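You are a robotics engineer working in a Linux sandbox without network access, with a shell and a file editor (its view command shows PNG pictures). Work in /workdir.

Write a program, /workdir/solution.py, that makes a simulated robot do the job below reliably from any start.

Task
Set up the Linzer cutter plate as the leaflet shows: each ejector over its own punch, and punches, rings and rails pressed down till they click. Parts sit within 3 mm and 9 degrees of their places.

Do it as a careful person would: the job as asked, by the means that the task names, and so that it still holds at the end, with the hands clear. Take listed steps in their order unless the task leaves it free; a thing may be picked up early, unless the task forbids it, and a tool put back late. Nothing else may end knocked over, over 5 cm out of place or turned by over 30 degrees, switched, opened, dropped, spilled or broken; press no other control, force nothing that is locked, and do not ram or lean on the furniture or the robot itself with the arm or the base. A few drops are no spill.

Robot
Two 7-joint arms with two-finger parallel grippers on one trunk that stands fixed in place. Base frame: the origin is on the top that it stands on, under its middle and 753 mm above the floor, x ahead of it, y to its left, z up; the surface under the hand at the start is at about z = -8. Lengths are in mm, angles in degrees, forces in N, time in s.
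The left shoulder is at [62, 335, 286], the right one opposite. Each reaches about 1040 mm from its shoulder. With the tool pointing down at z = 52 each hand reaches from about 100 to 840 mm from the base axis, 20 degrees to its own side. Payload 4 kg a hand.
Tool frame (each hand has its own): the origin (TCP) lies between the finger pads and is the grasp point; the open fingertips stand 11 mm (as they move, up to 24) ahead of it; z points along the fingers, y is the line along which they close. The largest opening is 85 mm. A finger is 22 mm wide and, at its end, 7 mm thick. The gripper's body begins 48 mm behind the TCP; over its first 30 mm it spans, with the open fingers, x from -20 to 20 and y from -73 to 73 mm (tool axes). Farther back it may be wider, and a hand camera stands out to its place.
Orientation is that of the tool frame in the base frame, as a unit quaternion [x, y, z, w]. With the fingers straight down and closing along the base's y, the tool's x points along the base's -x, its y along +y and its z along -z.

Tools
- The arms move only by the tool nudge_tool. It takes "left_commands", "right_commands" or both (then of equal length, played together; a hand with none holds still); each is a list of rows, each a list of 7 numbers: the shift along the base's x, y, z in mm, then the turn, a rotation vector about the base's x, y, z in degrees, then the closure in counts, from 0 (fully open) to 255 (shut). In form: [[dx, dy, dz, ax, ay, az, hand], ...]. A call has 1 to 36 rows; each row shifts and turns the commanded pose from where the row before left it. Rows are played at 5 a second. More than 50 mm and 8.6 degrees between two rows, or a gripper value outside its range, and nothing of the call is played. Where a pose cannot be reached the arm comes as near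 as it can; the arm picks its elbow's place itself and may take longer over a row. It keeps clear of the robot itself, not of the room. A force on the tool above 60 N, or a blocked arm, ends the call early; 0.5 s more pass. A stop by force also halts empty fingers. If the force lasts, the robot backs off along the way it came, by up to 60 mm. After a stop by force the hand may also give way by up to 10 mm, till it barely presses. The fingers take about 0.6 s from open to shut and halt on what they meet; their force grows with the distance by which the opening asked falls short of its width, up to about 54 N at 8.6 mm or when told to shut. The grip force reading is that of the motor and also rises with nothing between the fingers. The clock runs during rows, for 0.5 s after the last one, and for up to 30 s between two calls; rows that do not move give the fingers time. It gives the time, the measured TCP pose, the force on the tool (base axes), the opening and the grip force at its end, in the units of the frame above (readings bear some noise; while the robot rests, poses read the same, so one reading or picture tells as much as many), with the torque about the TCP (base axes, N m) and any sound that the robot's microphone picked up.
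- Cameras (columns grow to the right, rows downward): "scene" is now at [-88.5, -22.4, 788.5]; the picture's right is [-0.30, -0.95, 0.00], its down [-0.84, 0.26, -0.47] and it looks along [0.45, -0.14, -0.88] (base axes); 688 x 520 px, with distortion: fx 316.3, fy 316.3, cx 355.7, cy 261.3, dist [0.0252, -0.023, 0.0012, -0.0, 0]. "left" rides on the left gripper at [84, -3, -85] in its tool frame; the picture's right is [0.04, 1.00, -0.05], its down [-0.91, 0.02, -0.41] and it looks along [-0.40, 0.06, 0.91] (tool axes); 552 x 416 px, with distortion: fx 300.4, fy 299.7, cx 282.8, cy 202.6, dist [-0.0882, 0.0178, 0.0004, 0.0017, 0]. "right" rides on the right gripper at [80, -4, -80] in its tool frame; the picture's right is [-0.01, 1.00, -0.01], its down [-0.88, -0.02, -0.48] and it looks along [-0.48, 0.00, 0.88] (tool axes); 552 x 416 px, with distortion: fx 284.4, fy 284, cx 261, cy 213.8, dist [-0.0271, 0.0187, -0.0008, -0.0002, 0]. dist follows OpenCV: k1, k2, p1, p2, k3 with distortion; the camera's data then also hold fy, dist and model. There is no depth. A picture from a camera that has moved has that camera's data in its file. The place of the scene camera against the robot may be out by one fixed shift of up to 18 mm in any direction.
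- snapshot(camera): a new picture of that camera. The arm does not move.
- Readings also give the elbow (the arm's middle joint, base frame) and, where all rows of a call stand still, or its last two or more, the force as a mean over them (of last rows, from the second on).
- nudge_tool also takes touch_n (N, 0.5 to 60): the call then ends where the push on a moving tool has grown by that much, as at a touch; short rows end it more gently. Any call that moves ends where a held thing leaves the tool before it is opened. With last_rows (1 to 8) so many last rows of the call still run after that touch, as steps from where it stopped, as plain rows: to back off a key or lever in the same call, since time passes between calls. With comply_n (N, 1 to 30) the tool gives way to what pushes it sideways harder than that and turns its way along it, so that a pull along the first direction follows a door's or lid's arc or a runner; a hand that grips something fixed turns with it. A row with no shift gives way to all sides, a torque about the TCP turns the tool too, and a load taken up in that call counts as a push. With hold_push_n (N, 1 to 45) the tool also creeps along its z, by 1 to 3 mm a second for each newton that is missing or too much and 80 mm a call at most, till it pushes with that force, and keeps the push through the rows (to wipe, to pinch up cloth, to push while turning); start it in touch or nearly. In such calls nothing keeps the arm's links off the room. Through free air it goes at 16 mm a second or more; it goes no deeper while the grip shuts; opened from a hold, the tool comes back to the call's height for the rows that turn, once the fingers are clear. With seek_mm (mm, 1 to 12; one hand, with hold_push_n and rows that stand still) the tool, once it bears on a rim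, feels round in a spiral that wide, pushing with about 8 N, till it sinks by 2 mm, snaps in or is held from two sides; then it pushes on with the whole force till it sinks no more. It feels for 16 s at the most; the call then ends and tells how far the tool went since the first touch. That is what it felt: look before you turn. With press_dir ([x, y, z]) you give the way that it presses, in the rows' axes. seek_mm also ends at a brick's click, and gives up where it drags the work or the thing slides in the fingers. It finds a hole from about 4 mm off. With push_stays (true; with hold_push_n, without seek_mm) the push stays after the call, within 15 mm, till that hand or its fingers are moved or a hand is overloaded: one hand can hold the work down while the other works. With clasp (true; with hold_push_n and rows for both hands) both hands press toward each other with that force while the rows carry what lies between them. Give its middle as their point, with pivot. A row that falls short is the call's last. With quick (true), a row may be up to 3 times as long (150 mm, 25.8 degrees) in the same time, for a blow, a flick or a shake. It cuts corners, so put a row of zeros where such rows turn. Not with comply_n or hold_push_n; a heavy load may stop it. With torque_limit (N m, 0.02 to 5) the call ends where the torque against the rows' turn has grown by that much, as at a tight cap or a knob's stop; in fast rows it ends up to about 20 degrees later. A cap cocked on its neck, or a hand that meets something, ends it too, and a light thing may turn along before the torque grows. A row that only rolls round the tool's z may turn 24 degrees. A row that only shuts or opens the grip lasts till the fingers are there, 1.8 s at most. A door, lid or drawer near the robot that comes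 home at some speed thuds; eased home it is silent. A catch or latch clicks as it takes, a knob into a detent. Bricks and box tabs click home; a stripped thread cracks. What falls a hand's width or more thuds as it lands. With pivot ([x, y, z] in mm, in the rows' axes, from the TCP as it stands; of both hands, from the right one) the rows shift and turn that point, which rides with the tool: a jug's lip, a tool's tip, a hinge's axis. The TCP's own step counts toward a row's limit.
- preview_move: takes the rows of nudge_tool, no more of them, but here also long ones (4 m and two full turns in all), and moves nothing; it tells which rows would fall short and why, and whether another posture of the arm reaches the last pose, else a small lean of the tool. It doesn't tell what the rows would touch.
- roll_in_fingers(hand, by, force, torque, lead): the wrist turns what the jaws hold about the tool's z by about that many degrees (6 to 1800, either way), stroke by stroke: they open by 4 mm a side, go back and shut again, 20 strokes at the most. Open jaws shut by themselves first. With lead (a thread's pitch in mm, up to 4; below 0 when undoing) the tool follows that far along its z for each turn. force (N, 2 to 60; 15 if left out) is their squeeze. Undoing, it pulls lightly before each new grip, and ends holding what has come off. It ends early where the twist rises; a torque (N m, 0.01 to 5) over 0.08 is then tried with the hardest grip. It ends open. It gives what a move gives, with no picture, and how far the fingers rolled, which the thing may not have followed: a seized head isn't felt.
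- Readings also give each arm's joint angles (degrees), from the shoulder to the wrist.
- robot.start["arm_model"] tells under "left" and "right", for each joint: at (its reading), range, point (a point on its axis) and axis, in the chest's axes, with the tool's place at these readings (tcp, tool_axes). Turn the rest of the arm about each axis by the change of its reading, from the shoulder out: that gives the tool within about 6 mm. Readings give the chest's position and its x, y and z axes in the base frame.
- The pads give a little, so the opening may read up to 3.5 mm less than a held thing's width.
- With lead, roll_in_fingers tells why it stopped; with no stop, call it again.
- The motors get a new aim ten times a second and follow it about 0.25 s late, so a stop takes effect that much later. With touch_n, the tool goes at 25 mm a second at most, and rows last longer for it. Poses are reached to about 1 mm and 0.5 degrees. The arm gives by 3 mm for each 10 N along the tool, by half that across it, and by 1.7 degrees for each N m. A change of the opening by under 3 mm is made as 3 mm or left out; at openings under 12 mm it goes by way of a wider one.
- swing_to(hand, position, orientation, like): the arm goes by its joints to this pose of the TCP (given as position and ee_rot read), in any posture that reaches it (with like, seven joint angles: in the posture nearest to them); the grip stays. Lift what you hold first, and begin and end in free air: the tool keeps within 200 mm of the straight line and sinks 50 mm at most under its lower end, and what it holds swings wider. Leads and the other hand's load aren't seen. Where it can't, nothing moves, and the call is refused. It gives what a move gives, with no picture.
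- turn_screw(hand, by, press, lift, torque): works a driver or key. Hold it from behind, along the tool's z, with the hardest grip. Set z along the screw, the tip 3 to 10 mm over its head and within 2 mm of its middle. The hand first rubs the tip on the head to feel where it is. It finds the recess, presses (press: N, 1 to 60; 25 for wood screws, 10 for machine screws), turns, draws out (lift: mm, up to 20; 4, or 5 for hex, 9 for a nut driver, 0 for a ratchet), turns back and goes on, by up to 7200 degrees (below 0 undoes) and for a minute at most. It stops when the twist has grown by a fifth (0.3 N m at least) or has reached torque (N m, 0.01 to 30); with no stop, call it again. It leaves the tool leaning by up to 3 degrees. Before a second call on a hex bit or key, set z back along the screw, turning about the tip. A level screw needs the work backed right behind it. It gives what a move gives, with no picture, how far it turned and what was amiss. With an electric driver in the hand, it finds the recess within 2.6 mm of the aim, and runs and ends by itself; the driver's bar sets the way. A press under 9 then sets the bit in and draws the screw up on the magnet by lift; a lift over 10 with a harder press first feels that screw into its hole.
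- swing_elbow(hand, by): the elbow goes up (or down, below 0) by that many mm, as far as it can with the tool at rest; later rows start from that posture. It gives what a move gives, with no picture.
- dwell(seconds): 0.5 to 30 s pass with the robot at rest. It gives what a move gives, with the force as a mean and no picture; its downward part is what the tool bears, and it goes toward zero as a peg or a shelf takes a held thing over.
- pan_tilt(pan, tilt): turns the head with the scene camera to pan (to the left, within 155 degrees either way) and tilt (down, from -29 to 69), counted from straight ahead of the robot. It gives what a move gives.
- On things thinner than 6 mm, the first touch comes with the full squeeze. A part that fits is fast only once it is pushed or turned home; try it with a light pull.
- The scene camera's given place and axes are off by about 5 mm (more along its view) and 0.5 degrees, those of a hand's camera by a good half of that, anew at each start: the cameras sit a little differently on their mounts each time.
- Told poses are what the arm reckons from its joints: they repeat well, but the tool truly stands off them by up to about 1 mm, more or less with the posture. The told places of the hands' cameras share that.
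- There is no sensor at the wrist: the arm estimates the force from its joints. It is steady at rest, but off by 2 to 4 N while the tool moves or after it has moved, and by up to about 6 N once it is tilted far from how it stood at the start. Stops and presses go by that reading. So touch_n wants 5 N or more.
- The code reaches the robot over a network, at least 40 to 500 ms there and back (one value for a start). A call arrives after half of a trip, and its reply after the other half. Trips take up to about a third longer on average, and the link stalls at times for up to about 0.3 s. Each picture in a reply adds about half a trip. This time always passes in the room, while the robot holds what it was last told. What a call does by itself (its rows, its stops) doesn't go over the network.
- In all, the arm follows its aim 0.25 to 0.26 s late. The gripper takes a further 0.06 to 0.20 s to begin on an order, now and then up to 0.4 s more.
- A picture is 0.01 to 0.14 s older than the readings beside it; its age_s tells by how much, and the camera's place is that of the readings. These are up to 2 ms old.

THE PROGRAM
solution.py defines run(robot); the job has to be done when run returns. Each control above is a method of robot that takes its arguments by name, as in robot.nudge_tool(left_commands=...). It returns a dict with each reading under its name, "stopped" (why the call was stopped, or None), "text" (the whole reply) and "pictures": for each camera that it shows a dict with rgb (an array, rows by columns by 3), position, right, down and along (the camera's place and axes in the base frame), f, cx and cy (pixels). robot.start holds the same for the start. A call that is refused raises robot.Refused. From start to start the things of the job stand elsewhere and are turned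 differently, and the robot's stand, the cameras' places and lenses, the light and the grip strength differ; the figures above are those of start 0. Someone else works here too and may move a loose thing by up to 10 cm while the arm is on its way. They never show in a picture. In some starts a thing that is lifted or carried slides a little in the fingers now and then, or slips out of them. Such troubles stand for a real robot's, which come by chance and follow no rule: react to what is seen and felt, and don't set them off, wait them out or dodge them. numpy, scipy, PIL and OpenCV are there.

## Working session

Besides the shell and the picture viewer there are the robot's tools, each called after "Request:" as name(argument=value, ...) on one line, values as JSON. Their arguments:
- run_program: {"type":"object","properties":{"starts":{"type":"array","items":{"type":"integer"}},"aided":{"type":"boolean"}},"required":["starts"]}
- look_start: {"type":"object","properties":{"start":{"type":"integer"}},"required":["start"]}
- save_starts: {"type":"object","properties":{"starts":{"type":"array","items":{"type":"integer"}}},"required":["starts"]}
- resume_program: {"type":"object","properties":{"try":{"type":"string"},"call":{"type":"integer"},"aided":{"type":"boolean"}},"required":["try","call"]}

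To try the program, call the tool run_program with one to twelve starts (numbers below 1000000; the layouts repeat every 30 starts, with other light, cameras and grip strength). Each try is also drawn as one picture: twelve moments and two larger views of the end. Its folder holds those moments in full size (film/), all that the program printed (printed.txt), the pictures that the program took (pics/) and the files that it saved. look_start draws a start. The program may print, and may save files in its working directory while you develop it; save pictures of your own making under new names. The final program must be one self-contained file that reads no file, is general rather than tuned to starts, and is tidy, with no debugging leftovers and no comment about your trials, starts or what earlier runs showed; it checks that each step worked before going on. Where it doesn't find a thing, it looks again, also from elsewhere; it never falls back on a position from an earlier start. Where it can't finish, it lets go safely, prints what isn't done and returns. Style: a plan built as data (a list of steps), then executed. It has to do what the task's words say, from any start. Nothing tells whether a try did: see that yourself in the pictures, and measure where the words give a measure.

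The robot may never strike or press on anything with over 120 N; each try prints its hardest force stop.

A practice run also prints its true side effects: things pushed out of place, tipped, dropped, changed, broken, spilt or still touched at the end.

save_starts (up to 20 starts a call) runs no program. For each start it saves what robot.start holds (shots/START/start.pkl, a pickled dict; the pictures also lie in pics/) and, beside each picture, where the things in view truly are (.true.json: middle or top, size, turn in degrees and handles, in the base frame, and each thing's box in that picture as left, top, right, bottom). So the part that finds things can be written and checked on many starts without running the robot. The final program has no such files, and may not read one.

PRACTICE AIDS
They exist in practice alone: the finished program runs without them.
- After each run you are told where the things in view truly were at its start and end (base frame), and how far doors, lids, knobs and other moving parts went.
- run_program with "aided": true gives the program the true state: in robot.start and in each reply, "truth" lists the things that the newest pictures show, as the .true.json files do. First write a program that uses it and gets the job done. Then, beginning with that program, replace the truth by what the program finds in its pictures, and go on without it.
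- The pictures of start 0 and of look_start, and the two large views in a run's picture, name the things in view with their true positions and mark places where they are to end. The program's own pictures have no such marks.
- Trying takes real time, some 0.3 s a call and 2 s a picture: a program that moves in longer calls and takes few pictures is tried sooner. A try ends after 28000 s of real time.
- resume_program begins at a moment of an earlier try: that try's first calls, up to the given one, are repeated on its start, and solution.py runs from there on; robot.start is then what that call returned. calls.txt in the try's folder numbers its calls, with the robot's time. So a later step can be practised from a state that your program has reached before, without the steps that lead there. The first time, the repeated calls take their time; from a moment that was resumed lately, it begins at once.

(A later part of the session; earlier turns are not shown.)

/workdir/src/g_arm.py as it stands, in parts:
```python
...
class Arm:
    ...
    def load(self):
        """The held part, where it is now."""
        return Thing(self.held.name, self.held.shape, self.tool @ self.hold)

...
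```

```bash
cd /workdir && grep -v ease runs/014_start1/log.txt | awk '/===== heart punch/{p=1} p' | cut -c1-260 | head -50; echo; grep -v ease runs/014_start8/log.txt | cut -c1-260 | awk '/assign/{p=1} p' | head -90
```

```text
[224 v19] ===== heart punch in its pocket call 81
[226 v19] grip heart punch tilt 86 lay left cost 1.8 w 25.1 open 39.1 z [ 0.06 -0.   -1.  ] x [ 1.   -0.07  0.06] goal [335. 191.  24.]
[230 v19] travel left [468.74 181.65 112.98] 10 [  3.  28. -33. 133. 102.  28.  58.] [ 20.  -4.  26.   1.   7. -12.  -9.]
[235 v20] travel left [439.49 201.48 108.97] 25 [ 16.  36.   0.  97.  -4.  61. -10.] [-3.  0. -4. -0.  3. -0. -3.]
[236 v21] inspect heart punch left {'heart punch': (0.58, 1.18), 'diamond punch': (0.39, 0.21)} moved [ 0.02 10.29 -3.35] [0.61, 0.55]
[236 v21] ends heart punch 90 [0.038468646431699276, 0.15334120766966766]
[237 v21] grip heart punch tilt 90 stand left cost 12.2 w 22.3 open 36.3 z [ 0.43 -0.14 -0.89] x [-0.9  -0.03 -0.43] goal [350. 190.  12.]
[242 v21] travel left [437.1  212.55  82.31] 24 [ 40.  28.  31. 142.  50. -20. 113.] [-41.   0. -54.  -1.  94.  37. -92.]
[247 v21]   reply left swing {} 217.2 [436.8 211.9  82.4] F [ 0.1  0.6 -1.1] gap 85.1 []
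[249 v22] standoff 0.51 195 [-0.01  0.13 -0.18] [465.44 201.23  21.28]
[252 v22]   reply left 6 {'touch_n': 12} 223.7 [456.7 206.1  41.6] F [-0.8  1.8  0.5] gap 36.5 []
[253 v22] closed heart punch 22.4 expected 22.3 F [-0.6  1.7  0.7] 79.0
[264 v22]   reply left 26 {} 234.0 [441.1 218.4  64.7] F [ 1.4  1.9 -1.2] gap 22.4 ['the left upper arm leant on something, up to 152 N', 'hardest press of base, trunk or arm so far: 135 N', 'stops so far: 1', 'stopped in row 21 (left hand): the arm was blocke
[264 v22] TROUBLE the left hand was stopped on its way: stopped in row 21 (left hand): the arm was blocked (upper arm on something outside); the commanded pose is now the measured one
[266 v22]   reply left 4 {} 235.7 [440.8 218.6  91.4] F [ 2.9  1.1 -1.1] gap 22.4 ['hardest press of base, trunk or arm so far: 135 N', 'stops so far: 1']
[266 v22] detour
[269 v22]   reply left 25 {} 238.5 [440.5 205.1 111.6] F [ 1.3  0.3 -1.8] gap 22.4 ['the left upper arm leant on something, up to 64 N', 'hardest press of base, trunk or arm so far: 135 N', 'stops so far: 2', 'stopped in row 2 (left hand): the arm was blocked 
[269 v22] TROUBLE the left hand was stopped on its way: stopped in row 2 (left hand): the arm was blocked (upper arm on something outside); the commanded pose is now the measured one
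[270 v22]   reply left 1 {} 239.6 [440.6 205.1 117. ] F [ 1.5  0.8 -2. ] gap 22.4 ['hardest press of base, trunk or arm so far: 135 N', 'stops so far: 2']
[274 v22]   reply left 14 {} 243.4 [482.9 188.3  79.5] F [ 1.7  2.1 -1. ] gap 22.4 ['the left upper arm leant on something, up to 117 N', 'hardest press of base, trunk or arm so far: 135 N', 'stops so far: 3', 'stopped in row 7 (left hand): the arm was blocked
[274 v22] TROUBLE the left hand was stopped on its way: stopped in row 7 (left hand): the arm was blocked (upper arm on something outside); the commanded pose is now the measured one
[276 v22]   reply left 2 {} 244.7 [482.8 188.6  91. ] F [ 1.5  1.3 -1.5] gap 22.4 ['hardest press of base, trunk or arm so far: 135 N', 'stops so far: 3']
[280 v22]   reply left 11 {} 248.2 [478.1 188.2  73. ] F [ 2.4  1.7 -1.7] gap 22.4 ['the left upper arm leant on something, up to 90 N', 'hardest press of base, trunk or arm so far: 135 N', 'stops so far: 4', 'stopped in row 6 (left hand): the arm was blocked 
[280 v22] TROUBLE the left hand was stopped on its way: stopped in row 6 (left hand): the arm was blocked (upper arm on something outside); the commanded pose is now the measured one
[281 v22]   reply left 3 {} 249.6 [477.9 187.8  90.9] F [ 2.3  0.2 -2.6] gap 22.4 ['hardest press of base, trunk or arm so far: 135 N', 'stops so far: 4']
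[285 v22]   reply left 10 {} 252.9 [469.7 199.7  70.9] F [ 2.1  1.4 -2.1] gap 22.4 ['the left upper arm leant on something, up to 74 N', 'hardest press of base, trunk or arm so far: 135 N', 'stops so far: 5', 'stopped in row 5 (left hand): the arm was blocked 
[285 v22] TROUBLE the left hand was stopped on its way: stopped in row 5 (left hand): the arm was blocked (upper arm on something outside); the commanded pose is now the measured one
[287 v22]   reply left 3 {} 254.4 [469.8 199.5  91.6] F [ 1.7  1.1 -2. ] gap 22.4 ['hardest press of base, trunk or arm so far: 135 N', 'stops so far: 5']
[290 v22]   reply left 9 {} 256.8 [461.2 205.7  80. ] F [ 1.3  1.  -0.3] gap 22.4 ['the left upper arm leant on something, up to 112 N', 'hardest press of base, trunk or arm so far: 135 N', 'stops so far: 6', 'stopped in row 4 (left hand): the arm was blocked;
[290 v22] TROUBLE the left hand was stopped on its way: stopped in row 4 (left hand): the arm was blocked; the commanded pose is now the measured one
[292 v22]   reply left 2 {} 259.1 [461.5 203.5  89.6] F [ 0.6  2.4 -1.5] gap 22.4 ['the left upper arm leant on something, up to 73 N', 'hardest press of base, trunk or arm so far: 135 N', 'stops so far: 7', 'stopped in row 2 (left hand): the arm was blocked; 
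[295 v22]   reply left 8 {} 262.1 [452.9 204.4  75.9] F [ 0.5  1.3 -2. ] gap 22.4 ['the left upper arm leant on something, up to 72 N', 'hardest press of base, trunk or arm so far: 135 N', 'stops so far: 8', 'stopped in row 4 (left hand): the arm was blocked (
[295 v22] TROUBLE the left hand was stopped on its way: stopped in row 4 (left hand): the arm was blocked (upper arm on something outside); the commanded pose is now the measured one
[297 v22]   reply left 2 {} 263.4 [453.2 204.2  91.4] F [ 1.1  1.3 -3.3] gap 22.4 ['hardest press of base, trunk or arm so far: 135 N', 'stops so far: 8']
[301 v22]   reply left 7 {} 266.4 [446.9 205.   83.2] F [ 1.1  0.9 -0.8] gap 22.4 ['the left upper arm leant on something, up to 50 N', 'hardest press of base, trunk or arm so far: 135 N', 'stops so far: 9', 'stopped in row 3 (left hand): the arm was blocked (
[301 v22] TROUBLE the left hand was stopped on its way: stopped in row 3 (left hand): the arm was blocked (upper arm on something outside); the commanded pose is now the measured one
[302 v22]   reply left 1 {} 267.4 [446.7 204.7  91.1] F [ 0.6  1.1 -1.5] gap 22.4 ['hardest press of base, trunk or arm so far: 135 N', 'stops so far: 9']
[305 v22]   reply left 6 {} 269.6 [436.8 204.2  81.3] F [ 1.2  0.5 -1.4] gap 22.4 ['the left upper arm leant on something, up to 114 N', 'hardest press of base, trunk or arm so far: 135 N', 'stops so far: 10', 'stopped in row 3 (left hand): the arm was blocked
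[305 v22] TROUBLE the left hand was stopped on its way: stopped in row 3 (left hand): the arm was blocked (upper arm on something outside); the commanded pose is now the measured one
[306 v22]   reply left 2 {} 270.9 [436.1 201.9  91.1] F [ 1.2  1.4 -1.9] gap 22.4 ['the left upper arm leant on something, up to 30 N', 'hardest press of base, trunk or arm so far: 135 N', 'stops so far: 10']
[309 v22]   reply left 6 {} 273.1 [432.  202.9  87.4] F [ 1.2  0.3 -2.4] gap 22.4 ['the left upper arm leant on something, up to 88 N', 'hardest press of base, trunk or arm so far: 135 N', 'stops so far: 11', 'stopped in row 3 (left hand): the arm was blocked 
[309 v22] TROUBLE the left hand was stopped on its way: stopped in row 3 (left hand): the arm was blocked (upper arm on something outside); the commanded pose is now the measured one
[310 v22]   reply left 1 {} 274.1 [431.2 200.8  92.6] F [ 1.5  0.  -2. ] gap 22.4 ['the left upper arm leant on something, up to 41 N', 'hardest press of base, trunk or arm so far: 135 N', 'stops so far: 11']
[313 v22]   reply left 6 {} 277.1 [427.2 202.1  88.3] F [ 2.   0.4 -1.5] gap 22.4 ['the left upper arm leant on something, up to 92 N', 'hardest press of base, trunk or arm so far: 135 N', 'stops so far: 12', 'stopped in row 3 (left hand): the arm was blocked 
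[313 v22] TROUBLE the left hand was stopped on its way: stopped in row 3 (left hand): the arm was blocked (upper arm on something outside); the commanded pose is now the measured one
[314 v22]   reply left 1 {} 278.2 [427.2 202.4  93.4] F [ 1.6  1.2 -2.9] gap 22.4 ['hardest press of base, trunk or arm so far: 135 N', 'stops so far: 12']
[317 v22]   reply left 5 {} 280.5 [408.5 199.7  77.5] F [ 1.1  0.7 -2.2] gap 22.4 ['the left upper arm leant on something, up to 88 N', 'hardest press of base, trunk or arm so far: 135 N', 'stops so far: 13', 'stopped in row 4 (left hand): the arm was blocked 
[317 v22] TROUBLE the left hand was stopped on its way: stopped in row 4 (left hand): the arm was blocked (upper arm on something outside); the commanded pose is now the measured one
[319 v22]   reply left 2 {} 281.7 [408.7 199.7  91.1] F [ 1.3  1.2 -1.3] gap 22.4 ['hardest press of base, trunk or arm so far: 135 N', 'stops so far: 13']
[322 v22]   reply left 5 {} 284.1 [376.1 195.4  74.1] F [ 1.2  0.3 -2.6] gap 22.4 ['the left upper arm leant on something, up to 78 N', 'hardest press of base, trunk or arm so far: 135 N', 'stops so far: 14', 'stopped in row 4 (left hand): the arm was blocked 

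[87 v14] assign rail [ 454. -647.   20.] 0.75 2.6 []
[90 v14] assign rail [ 350. -581.   27.] 0.67 2.4 [(0.59, 1.6)]
[101 v14] assign diamond ejector [328. -34.  19.] 0.85 2.9 []
[101 v14] assign heart ejector [270.   2.  19.] 0.85 2.8 []
[101 v14] assign star ejector [250. 150.   6.] 0.8 2.3 [(0.59, 0.8)]
[105 v14] assign ring [ 252. -525.   27.] 0.68 2.0 []
[105 v14] assign ring [ 203. -503.   27.] 0.74 2.1 []
[105 v14] assign ring [ 165. -631.   14.] 0.71 1.8 [(0.59, 0.9)]
[113 v14] assign diamond punch [405. -97.  22.] 0.72 2.1 []
[114 v14] assign heart punch [ 235. -252.   11.] 0.66 1.9 []
[114 v14] assign star punch [185.  46.  13.] 0.69 1.5 [(0.43, 0.3)]
[115 v14] ===== star punch in its pocket call 46
[115 v14] grip star punch tilt 2 seat left cost 1.8 w 24.2 open 38.2 z [-0.03 -0.01 -1.  ] x [-1.   -0.05  0.03] goal [ 335. -212.   11.]
[134 v14] travel left [172.43  55.65 102.49] 21 [ 67.  31.   0. 113.  -0.  56.  -0.] [ 5. -0.  6.  0. -3.  0.  3.]
[134 v15] detour
[136 v15] travel left [390.  120.  228.5] 13 [ 80.  26.  67. 105. -25.  67. -27.] [-20.  -8. -32.  -0.  14.  -5. -16.]
[136 v15] TROUBLE the left hand has no clear way
[136 v15] grip star punch tilt 2 seat left cost 1.8 w 24.2 open 38.2 z [-0.03 -0.01 -1.  ] x [-1.   -0.05  0.03] goal [ 335. -212.   11.]
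[138 v15] travel left [169.43  42.25 102.49] 9 [ 57.  29.   0. 117. -16.  51. -28.] [10.  0. 13.  0. -7.  2.  8.]
[143 v16] travel left [201.4   43.58 102.49] 27 [ 75.  17.  -0. 143.  68.  13.  77.] [-2. -0. -2. -0.  1.  0. -1.]
[144 v17] inspect star punch left {'star punch': (0.7, 1.88), 'heart punch': (0.48, 0.64), 'diamond punch': (0.56, 0.99)} moved [-0.07 -0.33  0.24] [0.73, 0.67]
[144 v17] ends star punch 1 [0.1918104385499398, None]
[144 v17] grip star punch tilt 1 seat left cost 2.2 w 24.2 open 38.2 z [-0.01 -0.02 -1.  ] x [ 1.    0.02 -0.01] goal [ 335. -212.   11.]
[144 v17] detour
[151 v17] travel left [390.  120.  228.5] 39 [ 80.  26.  67. 104. -25.  67. -76.] [ -9.  -5. -16.   0.   8.  -4.  -9.]
[153 v17] travel left [186.16  47.66  79.8 ] 11 [ 64.  24.  -0. 130.  -3.  25. -63.] [ 15.   0.  20.   1. -18.   2.  19.]
[153 v18] standoff 0.7 373 [ 0.03 -0.02  0.05] [185.25  45.39  13.57]
[156 v18]   reply left 6 {'touch_n': 12} 129.8 [185.8  46.9  34.8] F [2.  0.5 0.6] gap 38.4 []
[157 v18] closed star punch 24.5 expected 24.2 F [0.9 1.4 2. ] 30.1
[162 v18] travel left [ 336.33 -212.23   85.59] 14 [63. 52. -0. 67. -0. 61. 28.] [-2.  0. -4. -0.  3.  0. -2.]
[163 v19] hold star punch 0.74 158 [-0.02  0.17  0.07] [0.42 0.39 0.65] gap 24.5
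[163 v19] hold star punch 0.75 162 [-0.42  0.17  0.62] [0.69 0.68 1.02] gap 24.5
[163 v19] plate 0.9 1703 [-0.05  0.05  0.47] 0.02
[167 v19] above off [-0.09 -0.46  8.44] [-0.12  0.07 -0.07] F [-0.6 -0.2  0.4] gap 24.5 click False
[169 v19]   reply left 4 {'touch_n': 7} 142.6 [ 336.9 -212.7   49.9] F [0.9 0.8 0.8] gap 24.5 ["stopped in row 4 (left hand): the force on the tool changed by as much as was asked; the commanded pose now lies on the row's line, as far along as the tool got"]
[169 v19] lowered off [ 0.31 -0.36  2.14] [-0.12  0.07 -0.07] F [0.9 0.8 0.8] gap 24.5 click False
[173 v19]   reply left 10 {'hold_push_n': 45, 'press_dir': [0, 0, -1]} 145.1 [ 337.  -214.7   41.8] F [-8.1 16.6 45.5] gap 24.5 []
[178 v19] pressed off [ 0.51 -2.16 -5.76] [-0.2  -0.01  0.09] F [-0.1 -1.4  5.5] gap 24.5 click False
[185 v19]   reply left 20 {'hold_push_n': 45, 'press_dir': [0, 0, -1]} 153.5 [ 337.  -214.5   41.8] F [-8.1 14.8 45.1] gap 24.5 []
[190 v19] pressed off [ 0.41 -1.86 -5.76] [-0.12  0.07  0.09] F [ 0.6 -1.2  5.1] gap 24.5 click False
[192 v19] PULL 42.0 [ 0.5 -1.1  5.1] [('fluted r', [252.0, -525.0, 27.0], 0, [13.0, 41.0]), ('fluted r', [203.0, -503.0, 27.0], 0, [13.0, 41.0]), ('cutter p', [334.0, -285.0, 13.0], 0, [0.0, 27.0])]
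[194 v19] PULL 44.1 [ 1.2 -1.7  0.4] [('fluted r', [252.0, -525.0, 27.0], 0, [13.0, 41.0]), ('fluted r', [203.0, -503.0, 27.0], 0, [13.0, 41.0]), ('cutter p', [333.0, -284.0, 13.0], 0, [0.0, 27.0])]
[196 v19] PULL 48.9 [-1.   1.7  1.1] [('fluted r', [252.0, -525.0, 27.0], 0, [13.0, 41.0]), ('fluted r', [203.0, -503.0, 27.0], 0, [13.0, 41.0]), ('cutter p', [333.0, -284.0, 13.0], 0, [0.0, 27.0])]
[197 v19]   reply left 4 {'touch_n': 7} 162.1 [ 336.6 -212.9   42. ] F [ 1.3 -0.9  3. ] gap 24.5 []
[200 v19] travel left [ 336.59 -212.34   86.12] 3 [63. 52. -0. 66. -0. 62. 28.] [-2.  0. -5.  0.  4. -0. -3.]
[201 v20] hold star punch 0.41 26 [-0.49  0.07 -0.16] [-0.03  3.06 -0.06] gap 24.5
[201 v20] hold star punch 0.57 80 [-5.71  0.52  0.74] [-0.43 -9.57 -0.35] gap 24.5
[201 v20] plate 0.89 1780 [-0.15  1.56  0.08] 0.05
[203 v20] travel left [ 336.69 -212.71   87.62] 3 [61. 47. -0. 78. -6. 47. 34.] [-4.  0. -8. -0.  8. -0. -6.]
[207 v20] above off [-0.49  0.41  6.95] [-0.12  0.47 -0.08] F [ 0.8 -0.1  0.1] gap 24.5 click False
[209 v20]   reply left 4 {'touch_n': 7} 172.6 [ 336.8 -212.3   48.7] F [2.3 1.2 0.3] gap 24.5 []
[209 v20] lowered off [ 0.11  0.41 -0.55] [-0.12  0.47 -0.08] F [2.3 1.2 0.3] gap 24.5 click False
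[212 v20]   reply left 10 {'hold_push_n': 45, 'press_dir': [0, 0, -1]} 175.2 [ 337.5 -215.2   43.2] F [-4.9 15.7 44.7] gap 23.9 []
[216 v20] pressed off [ 1.11 -2.19 -5.95] [-0.44  0.15 -0.05] F [ 2.  -0.1  4. ] gap 23.9 click False
[222 v20]   reply left 20 {'hold_push_n': 45, 'press_dir': [0, 0, -1]} 183.6 [ 337.8 -215.2   43.1] F [-6.8 16.3 45.6] gap 23.9 []
[227 v20] pressed off [ 0.81 -1.29 -5.85] [-0.28  0.15 -0.05] F [3.5 0.4 4.1] gap 23.9 click False
[229 v20] PULL 43.4 [ 3.5 -0.2  4. ] [('fluted r', [252.0, -525.0, 27.0], 0, [13.0, 41.0]), ('fluted r', [203.0, -503.0, 27.0], 0, [13.0, 41.0]), ('cutter p', [333.0, -284.0, 13.0], 0, [0.0, 27.0])]
[230 v20] PULL 44.1 [ 1.9 -0.9 -0.5] [('fluted r', [252.0, -525.0, 27.0], 0, [13.0, 41.0]), ('fluted r', [203.0, -503.0, 27.0], 0, [13.0, 41.0]), ('cutter p', [333.0, -284.0, 13.0], 0, [0.0, 27.0])]
[232 v20] PULL 48.7 [ 0.6  0.2 -1.8] [('fluted r', [252.0, -525.0, 27.0], 0, [13.0, 41.0]), ('fluted r', [203.0, -503.0, 27.0], 0, [13.0, 41.0]), ('cutter p', [333.0, -284.0, 13.0], 0, [0.0, 27.0])]
[234 v20]   reply left 4 {'touch_n': 7} 192.4 [ 337.3 -213.    43.7] F [ 1.5 -0.6  1. ] gap 23.9 ["stopped in row 4 (left hand): the force on the tool changed by as much as was asked; the commanded pose now lies on the row's line, as far along as the tool got"
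[238 v20] travel left [ 336.69 -212.71   87.62] 3 [61. 47. -0. 78. -6. 47. 34.] [-5.  0. -9. -0. 10. -0. -7.]
[239 v21] hold star punch 0.54 67 [-0.58  0.16 -0.24] [-0.25  1.32 -0.47] gap 23.9
[239 v21] hold star punch 0.65 100 [-3.73  0.25  2.06] [-0.35 -1.97 -0.08] gap 23.9
[239 v21] plate 0.9 1518 [ 0.21 -0.25  0.23] 0.0
[244 v21] above off [-0.45  0.22  7.69] [-0.51 -0.08 -0.06] F [1.3 1.1 1. ] gap 23.9 click False
[245 v21]   reply left 4 {'touch_n': 7} 201.5 [ 336.5 -215.3   51.9] F [ 1.7  1.6 -0.5] gap 23.9 []
[245 v21] lowered off [-0.45  0.12 -0.41] [-0.42 -0.01 -0.15] F [ 1.7  1.6 -0.5] gap 23.9 click False
[249 v21]   reply left 10 {'hold_push_n': 45, 'press_dir': [0, 0, -1]} 204.1 [ 336.9 -215.8   43.6] F [-5.7 16.1 45. ] gap 24.5 []
[254 v21] pressed off [ 0.45 -1.38 -8.61] [-0.66 -0.04  0.34] F [2.9 0.2 5.3] gap 23.9 click False
[259 v21]   reply left 20 {'hold_push_n': 45, 'press_dir': [0, 0, -1]} 212.6 [ 337.7 -217.2   43.5] F [-4.9 16.3 45.1] gap 24.5 []
[264 v21] pressed off [ 0.85 -2.18 -8.61] [-0.66 -0.07  0.02] F [-0.1 -0.5  4.9] gap 23.9 click False
[266 v21] PULL 43.7 [-0.1 -0.5  4.8] [('fluted r', [252.0, -525.0, 27.0], 0, [13.0, 41.0]), ('fluted r', [203.0, -503.0, 27.0], 0, [13.0, 41.0]), ('cutter p', [333.0, -284.0, 13.0], 0, [0.0, 27.0])]
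[268 v21] PULL 43.8 [ 2.4  1.  -1.6] [('fluted r', [252.0, -525.0, 27.0], 0, [13.0, 41.0]), ('fluted r', [203.0, -503.0, 27.0], 0, [13.0, 41.0]), ('cutter p', [333.0, -284.0, 13.0], 0, [0.0, 27.0])]
[269 v21] PULL 47.6 [ 2.   1.5 -1.5] [('fluted r', [252.0, -525.0, 27.0], 0, [13.0, 41.0]), ('fluted r', [203.0, -503.0, 27.0], 0, [13.0, 41.0]), ('cutter p', [333.0, -284.0, 13.0], 0, [0.0, 27.0])]
[271 v21]   reply left 4 {'touch_n': 7} 221.3 [ 336.7 -215.4   43.8] F [1.5 1.4 2.7] gap 23.9 ["stopped in row 4 (left hand): the force on the tool changed by as much as was asked; the commanded pose now lies on the row's line, as far along as the tool got"]
[272 v21] TROUBLE the star punch does not go home
[277 v21] travel left [413.84  43.41  87.26] 8 [ 55.  33.  27. 114. -39.  31.  61.] [-24.  -1. -34.  -1.  37.  -6. -35.]
[278 v22] hold star punch 0.6 85 [-0.09 -0.04 -0.03] [-0.19 -0.99  0.34] gap 23.9
[278 v22] hold star punch 0.64 94 [-4.5  -0.19 -3.13] [-1.35 -6.14 -2.29] gap 23.9
[281 v22]   reply left 6 {'touch_n': 9} 229.8 [414.3  42.9  57.3] F [ 3.1 -0.7  1.4] gap 23.9 []
[282 v22]   reply left 4 {'touch_n': 7} 231.2 [414.6  43.   50.8] F [0.9 1.8 0.4] gap 23.9 []
[285 v22] grip star punch tilt 0 seat left cost 1.0 w 24.2 open 38.2 z [-0.  0. -1.] x [-0.98 -0.19  0.  ] goal [ 335. -211.   12.]
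[288 v22] travel left [405.5   30.54 114.11] 15 [ 44.  38.  24.  97. -37.  62. -43.] [-5. -1. -8. -0.  5. -3. -5.]
[292 v23] travel left [416.26  61.19 114.11] 24 [ 50.  33.   0. 105.  28.  46.  68.] [ -7.   1. -11.  -0.   8.   3.  -7.]
[293 v24] inspect star punch left {'star punch': (0.6, 1.34), 'heart punch': (0.42, 0.36), 'diamond punch': (0.44, 0.44)} moved [ 3.83 -9.4   1.23] [0.67, 0.54]
[293 v24] ends star punch 0 [0.24116186399163428, None]
[293 v24] grip star punch tilt 0 seat left cost 1.5 w 24.2 open 38.2 z [-0. -0. -1.] x [-0.02  1.   -0.  ] goal [ 335. -211.   12.]
[298 v24] travel left [413.66  36.76  92.44] 30 [  39.   35.   -0.  101.   -0.   43. -130.] [ 25.   4.  38.   1. -31.   6.  28.]
[298 v25] standoff 0.69 375 [0.1  0.09 0.31] [414.81  36.55  26.44]
[302 v25]   reply left 6 {'touch_n': 12} 257.6 [414.   37.1  47.6] F [1.4 0.3 3.3] gap 38.4 []
```

View /workdir/runs/014_start1/film.png

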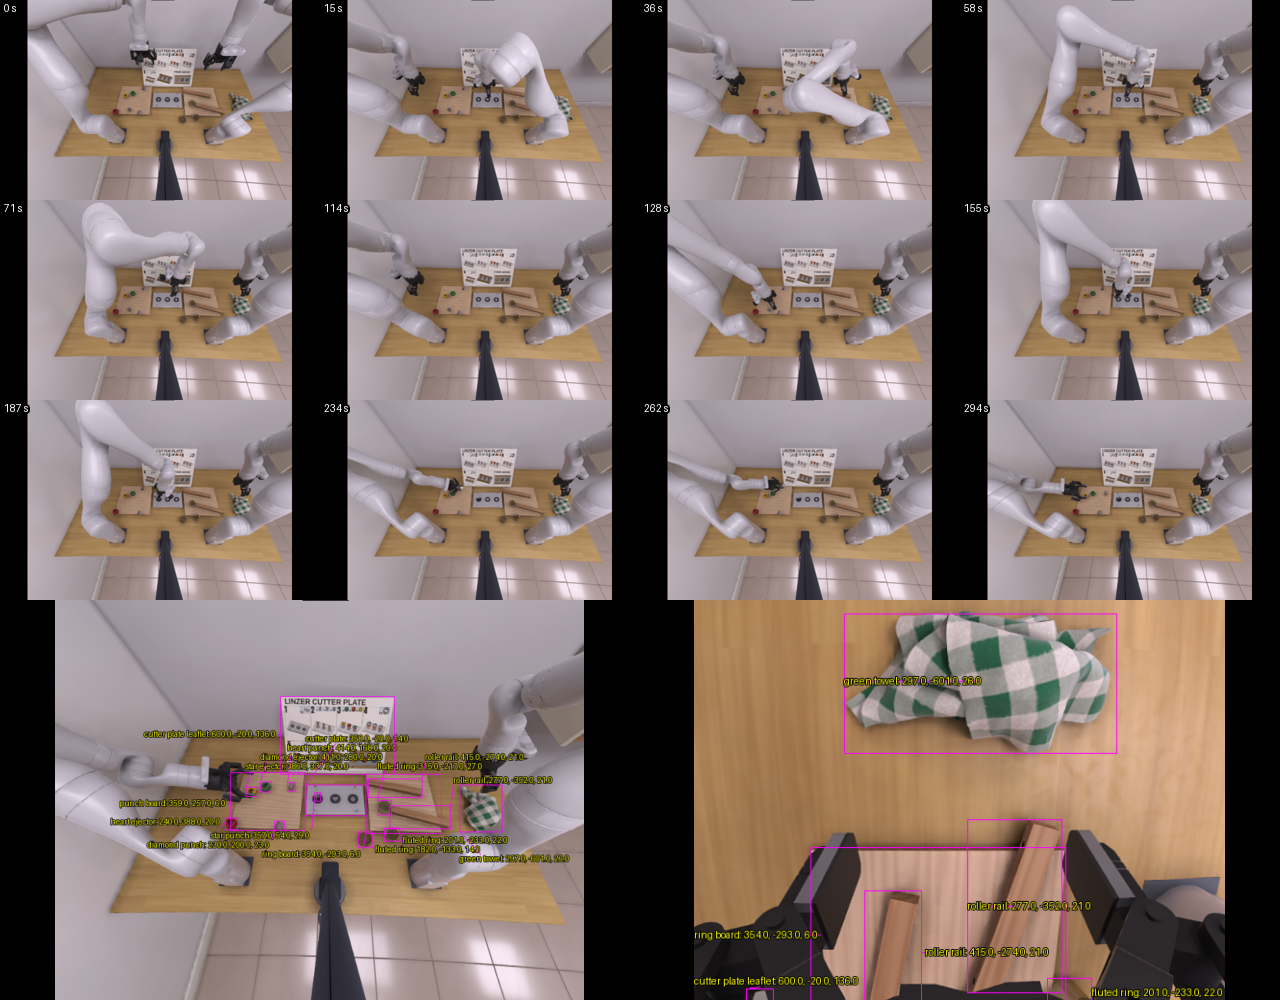

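```bash
cd /workdir; grep -h closed runs/014_start8/log.txt | cut -c1-120; grep -h -E "travel" runs/01[134]*/log.txt | grep -v detour | sed 's/.*\] \([0-9]*\) \[\(.*\)\] \[\(.*\)\]/\3/' | awk '{a=$3<0?-$3:$3; h[int(a/15)*15]++} END{for(k in h) print k,h[k]}' | sort -n; grep -h "refused\|preview" runs/014_start*/log.txt | cut -c1-200 | head; sed -n 1,60p kin0.py; python3 - <<'E'
import pickle
d=pickle.load(open('/workdir/shots/1/start.pkl','rb')); print(d['text']); print(d['arm_model']['left'])
E
```

```text
[157 v18] closed star punch 24.5 expected 24.2 F [0.9 1.4 2. ] 30.1
[303 v25] closed star punch 24.5 expected 24.2 F [ 2.6 -0.7  1.1] 29.8
[474 v32] closed star punch 23.9 expected 24.2 F [ 1.  -0.1  2.1] 29.6
[641 v39] closed star punch 24.5 expected 24.2 F [1.4 1.3 1.6] 29.8
[817 v46] closed star punch 23.9 expected 24.2 F [0.3 0.  2.1] 29.4
[1054 v53] closed star punch 24.5 expected 24.2 F [ 1.8  0.3 -0.3] 29.6
[1236 v60] closed star punch 24.5 expected 24.2 F [1.4 1.7 3.5] 29.7
[1386 v67] closed star punch 23.9 expected 24.2 F [1.9 2.1 0.8] 29.8
[1548 v74] closed star punch 24.5 expected 24.2 F [1.9 1.2 0.3] 29.9
[1717 v81] closed star punch 24.5 expected 24.2 F [ 2.   0.7 -1.1] 30.0
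0 122
15 85
30 44
45 12
60 7
75 2
90 3
105 2
def unit(v):
    v=np.asarray(v,float); return v/np.maximum(np.linalg.norm(v,axis=-1,keepdims=True),1e-9)
def rotv(v):
    v=np.asarray(v,float); return Rot.from_rotvec(v.reshape(-1,3)).as_matrix().reshape(v.shape[:-1]+(3,3))
X,Y,Z=np.eye(3)
class Kin:
    def __init__(s,m,chest):
        s.pts=np.array(m['point'])+chest; s.axes=unit(m['axis']); s.tcp=np.array(m['tcp'])+chest; s.tool=np.array(m['tool_axes']).T
        s.lim=np.array(m['range'])
        p,R,P,A=s.fk(-np.array([m['at']]))
        s.tcp,s.tool,s.pts,s.axes=p[0],R[0],P[0],A[0]
        s.sign=np.sign(s.axes.sum(1))
        s.S=np.r_[s.pts[0,:2],s.pts[1,2]]
        s.l1,s.l2,s.l3=s.pts[3,2]-s.pts[1,2],s.pts[5,2]-s.pts[3,2],s.tcp[2]-s.pts[5,2]
    def fk(s,q):
        n=len(q); R=np.tile(np.eye(3),(n,1,1)); t=np.zeros((n,3)); P=[];A=[]
        for p,a,qi in zip(s.pts,s.axes,np.radians(q).T):
            P.append(R@p+t);A.append(R@a); R=R@rotv(qi[:,None]*a); t=P[-1]-R@p
        return R@s.tcp+t,R@s.tool,np.stack(P,1),np.stack(A,1)
    def ik(s,p,R):
        d=p-s.l3*R[:,2]-s.S; L=np.clip(np.linalg.norm(d),200,s.l1+s.l2-1); d=unit(d)
        along=(L*L+s.l1**2-s.l2**2)/(2*L); up=unit(Z-d*d[2]); psi=np.radians(np.arange(-75,76,15))[:,None]
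        E=d*along+np.sqrt(s.l1**2-along**2)*(np.cos(psi)*up+np.sin(psi)*np.cross(d,up))
        out=[]
        def ang(v,flip):
            a,b=np.arctan2(v[:,1]*flip,v[:,0]*flip),flip*np.arccos(np.clip(v[:,2],-1,1))
            return a,b,rotv(a[:,None]*Z)@rotv(b[:,None]*Y)
        for f1 in (1,-1):
            for f2 in (1,-1):
                a1,a2,A=ang(unit(E),f1)
                a3,a4,Bm=ang(np.einsum('nji,nj->ni',A,unit(d*L-E)),1); A=A@Bm
                a5,a6,C=ang(np.einsum('nji,j->ni',A,R[:,2]),f2); A=A@C
                M=A.transpose(0,2,1)@R@s.tool.T
                out.append(np.degrees(np.c_[a1,a2,a3,a4,a5,a6,np.arctan2(M[:,1,0],M[:,0,0])])*s.sign)
        q=np.vstack(out)
        for _ in range(4):
            t,T,P,A=s.fk(q)
            e=np.c_[(p-t)/300,Rot.from_matrix(R@T.transpose(0,2,1)).as_rotvec()]
            J=np.concatenate([np.cross(A,t[:,None]-P)/300,A],2)
            q=q+np.degrees((J@np.linalg.solve(J.transpose(0,2,1)@J+1e-4*np.eye(6),e[...,None]))[...,0])
        ok=(np.abs(e).max(1)<.004)&(q>s.lim[:,0]).all(1)&(q<s.lim[:,1]).all(1)
        marg=np.minimum(q-s.lim[:,0],s.lim[:,1]-q)
        cost=(np.maximum(0,30-marg)**2).sum(1)/100+(np.tile(np.degrees(psi[:,0]),4)/30)**2+(q[:,1]<0)*5+(q[:,5]<0)*3
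        i=np.flatnonzero(ok); i=i[np.argsort(cost[i])]
        return q[i],cost[i]
def look(b,h,target,dist,yaw,lean):
    c,Rc=b.cam[h]; R=Rz(yaw)@Ry(lean)@DOWN
    ray=Rc@unit([0,-0.12,1])
    return np.array(target)-R@ray*dist-R@c,R
def swing(b,h,p,R):
    q,c=b.kin[h].ik(np.array(p,float),R)
    if not len(q): print('no ik',h,p); return False
    q0=np.array(b.last[h+'_joint angles']); k=np.argmin(c+np.abs(q-q0).max(1)/100)
    t0=b.last['clock']
    try: b.last=b.r.swing_to(hand=h,position=list(map(float,p)),orientation=list(map(float,Rot.from_matrix(R).as_quat())),like=list(map(float,q[k])))
    except b.r.Refused as e: print('refused',e,q0,q[k]); return False
    P1,R1=b.pose(h)
    print('swing',h,np.round(p),'err',np.round(P1-p,2),np.round(Rot.from_matrix(R1@R.T).as_rotvec(degrees=True),2),b.last['stopped'],round(b.last['clock']-t0,1),np.round(q[k]),np.round(b.last[h+'_joint angles']-q[k]))
    return True
clock: 0.0
left_position: [441.1, 129.9, 319.4]
left_ee_rot: [0.0, 1.0, 0.0, 0.0]
left_force: [0.0, 0.0, 0.0]
left_moment: [0.0, 0.0, 0.0]
left_finger_gap: 85.1
left_finger_force: 0.0
left_joint angles: [1.3, 21.0, -38.2, 83.2, 13.0, 80.4, 140.2]
left_elbow: [206.8, 333.1, 680.0]
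right_position: [369.9, -273.7, 347.2]
right_ee_rot: [0.0, 1.0, 0.0, 0.0]
right_force: [0.0, 0.0, 0.0]
right_moment: [0.0, 0.0, 0.0]
right_finger_gap: 85.1
right_finger_force: 0.0
right_joint angles: [117.2, -30.7, 71.5, 100.1, 28.9, 90.4, 131.9]
right_elbow: [164.1, -512.0, 651.1]
chest position: [0.0, 0.1, 285.9]
chest axes: [[1.0, 0.0, 0.0], [0.0, 1.0, 0.0], [0.0, 0.0, 1.0]]
head pan, tilt: [0.8, 61.2]
{'at': [1.28, 20.95, -38.2, 83.15, 12.97, 80.35, 140.19], 'range': [[-175.0, 175.0], [-126.0, 126.0], [-175.0, 175.0], [2.0, 145.0], [-175.0, 175.0], [-117.0, 117.0], [-175.0, 175.0]], 'point': [[60.0, 330.0, -128.3], [60.1, 335.4, 0.0], [135.5, 340.1, 196.5], [206.9, 333.5, 394.4], [361.0, 197.0, 360.8], [441.1, 130.0, 343.1], [441.0, 129.9, 175.6]], 'axis': [[0.0, 0.0, -1.0], [0.0223, 0.9998, 0.0], [0.3575, -0.008, 0.9339], [0.5949, 0.7728, -0.2211], [0.7574, -0.631, -0.1677], [0.6401, 0.7683, 0.0001], [0.0, 0.0001, -1.0]], 'slides': [False, False, False, False, False, False, False], 'tcp': [441.0, 129.9, 33.6], 'tool_axes': [[-1.0, -0.0001, 0.0], [-0.0001, 1.0, 0.0001], [0.0, 0.0001, -1.0]]}
```

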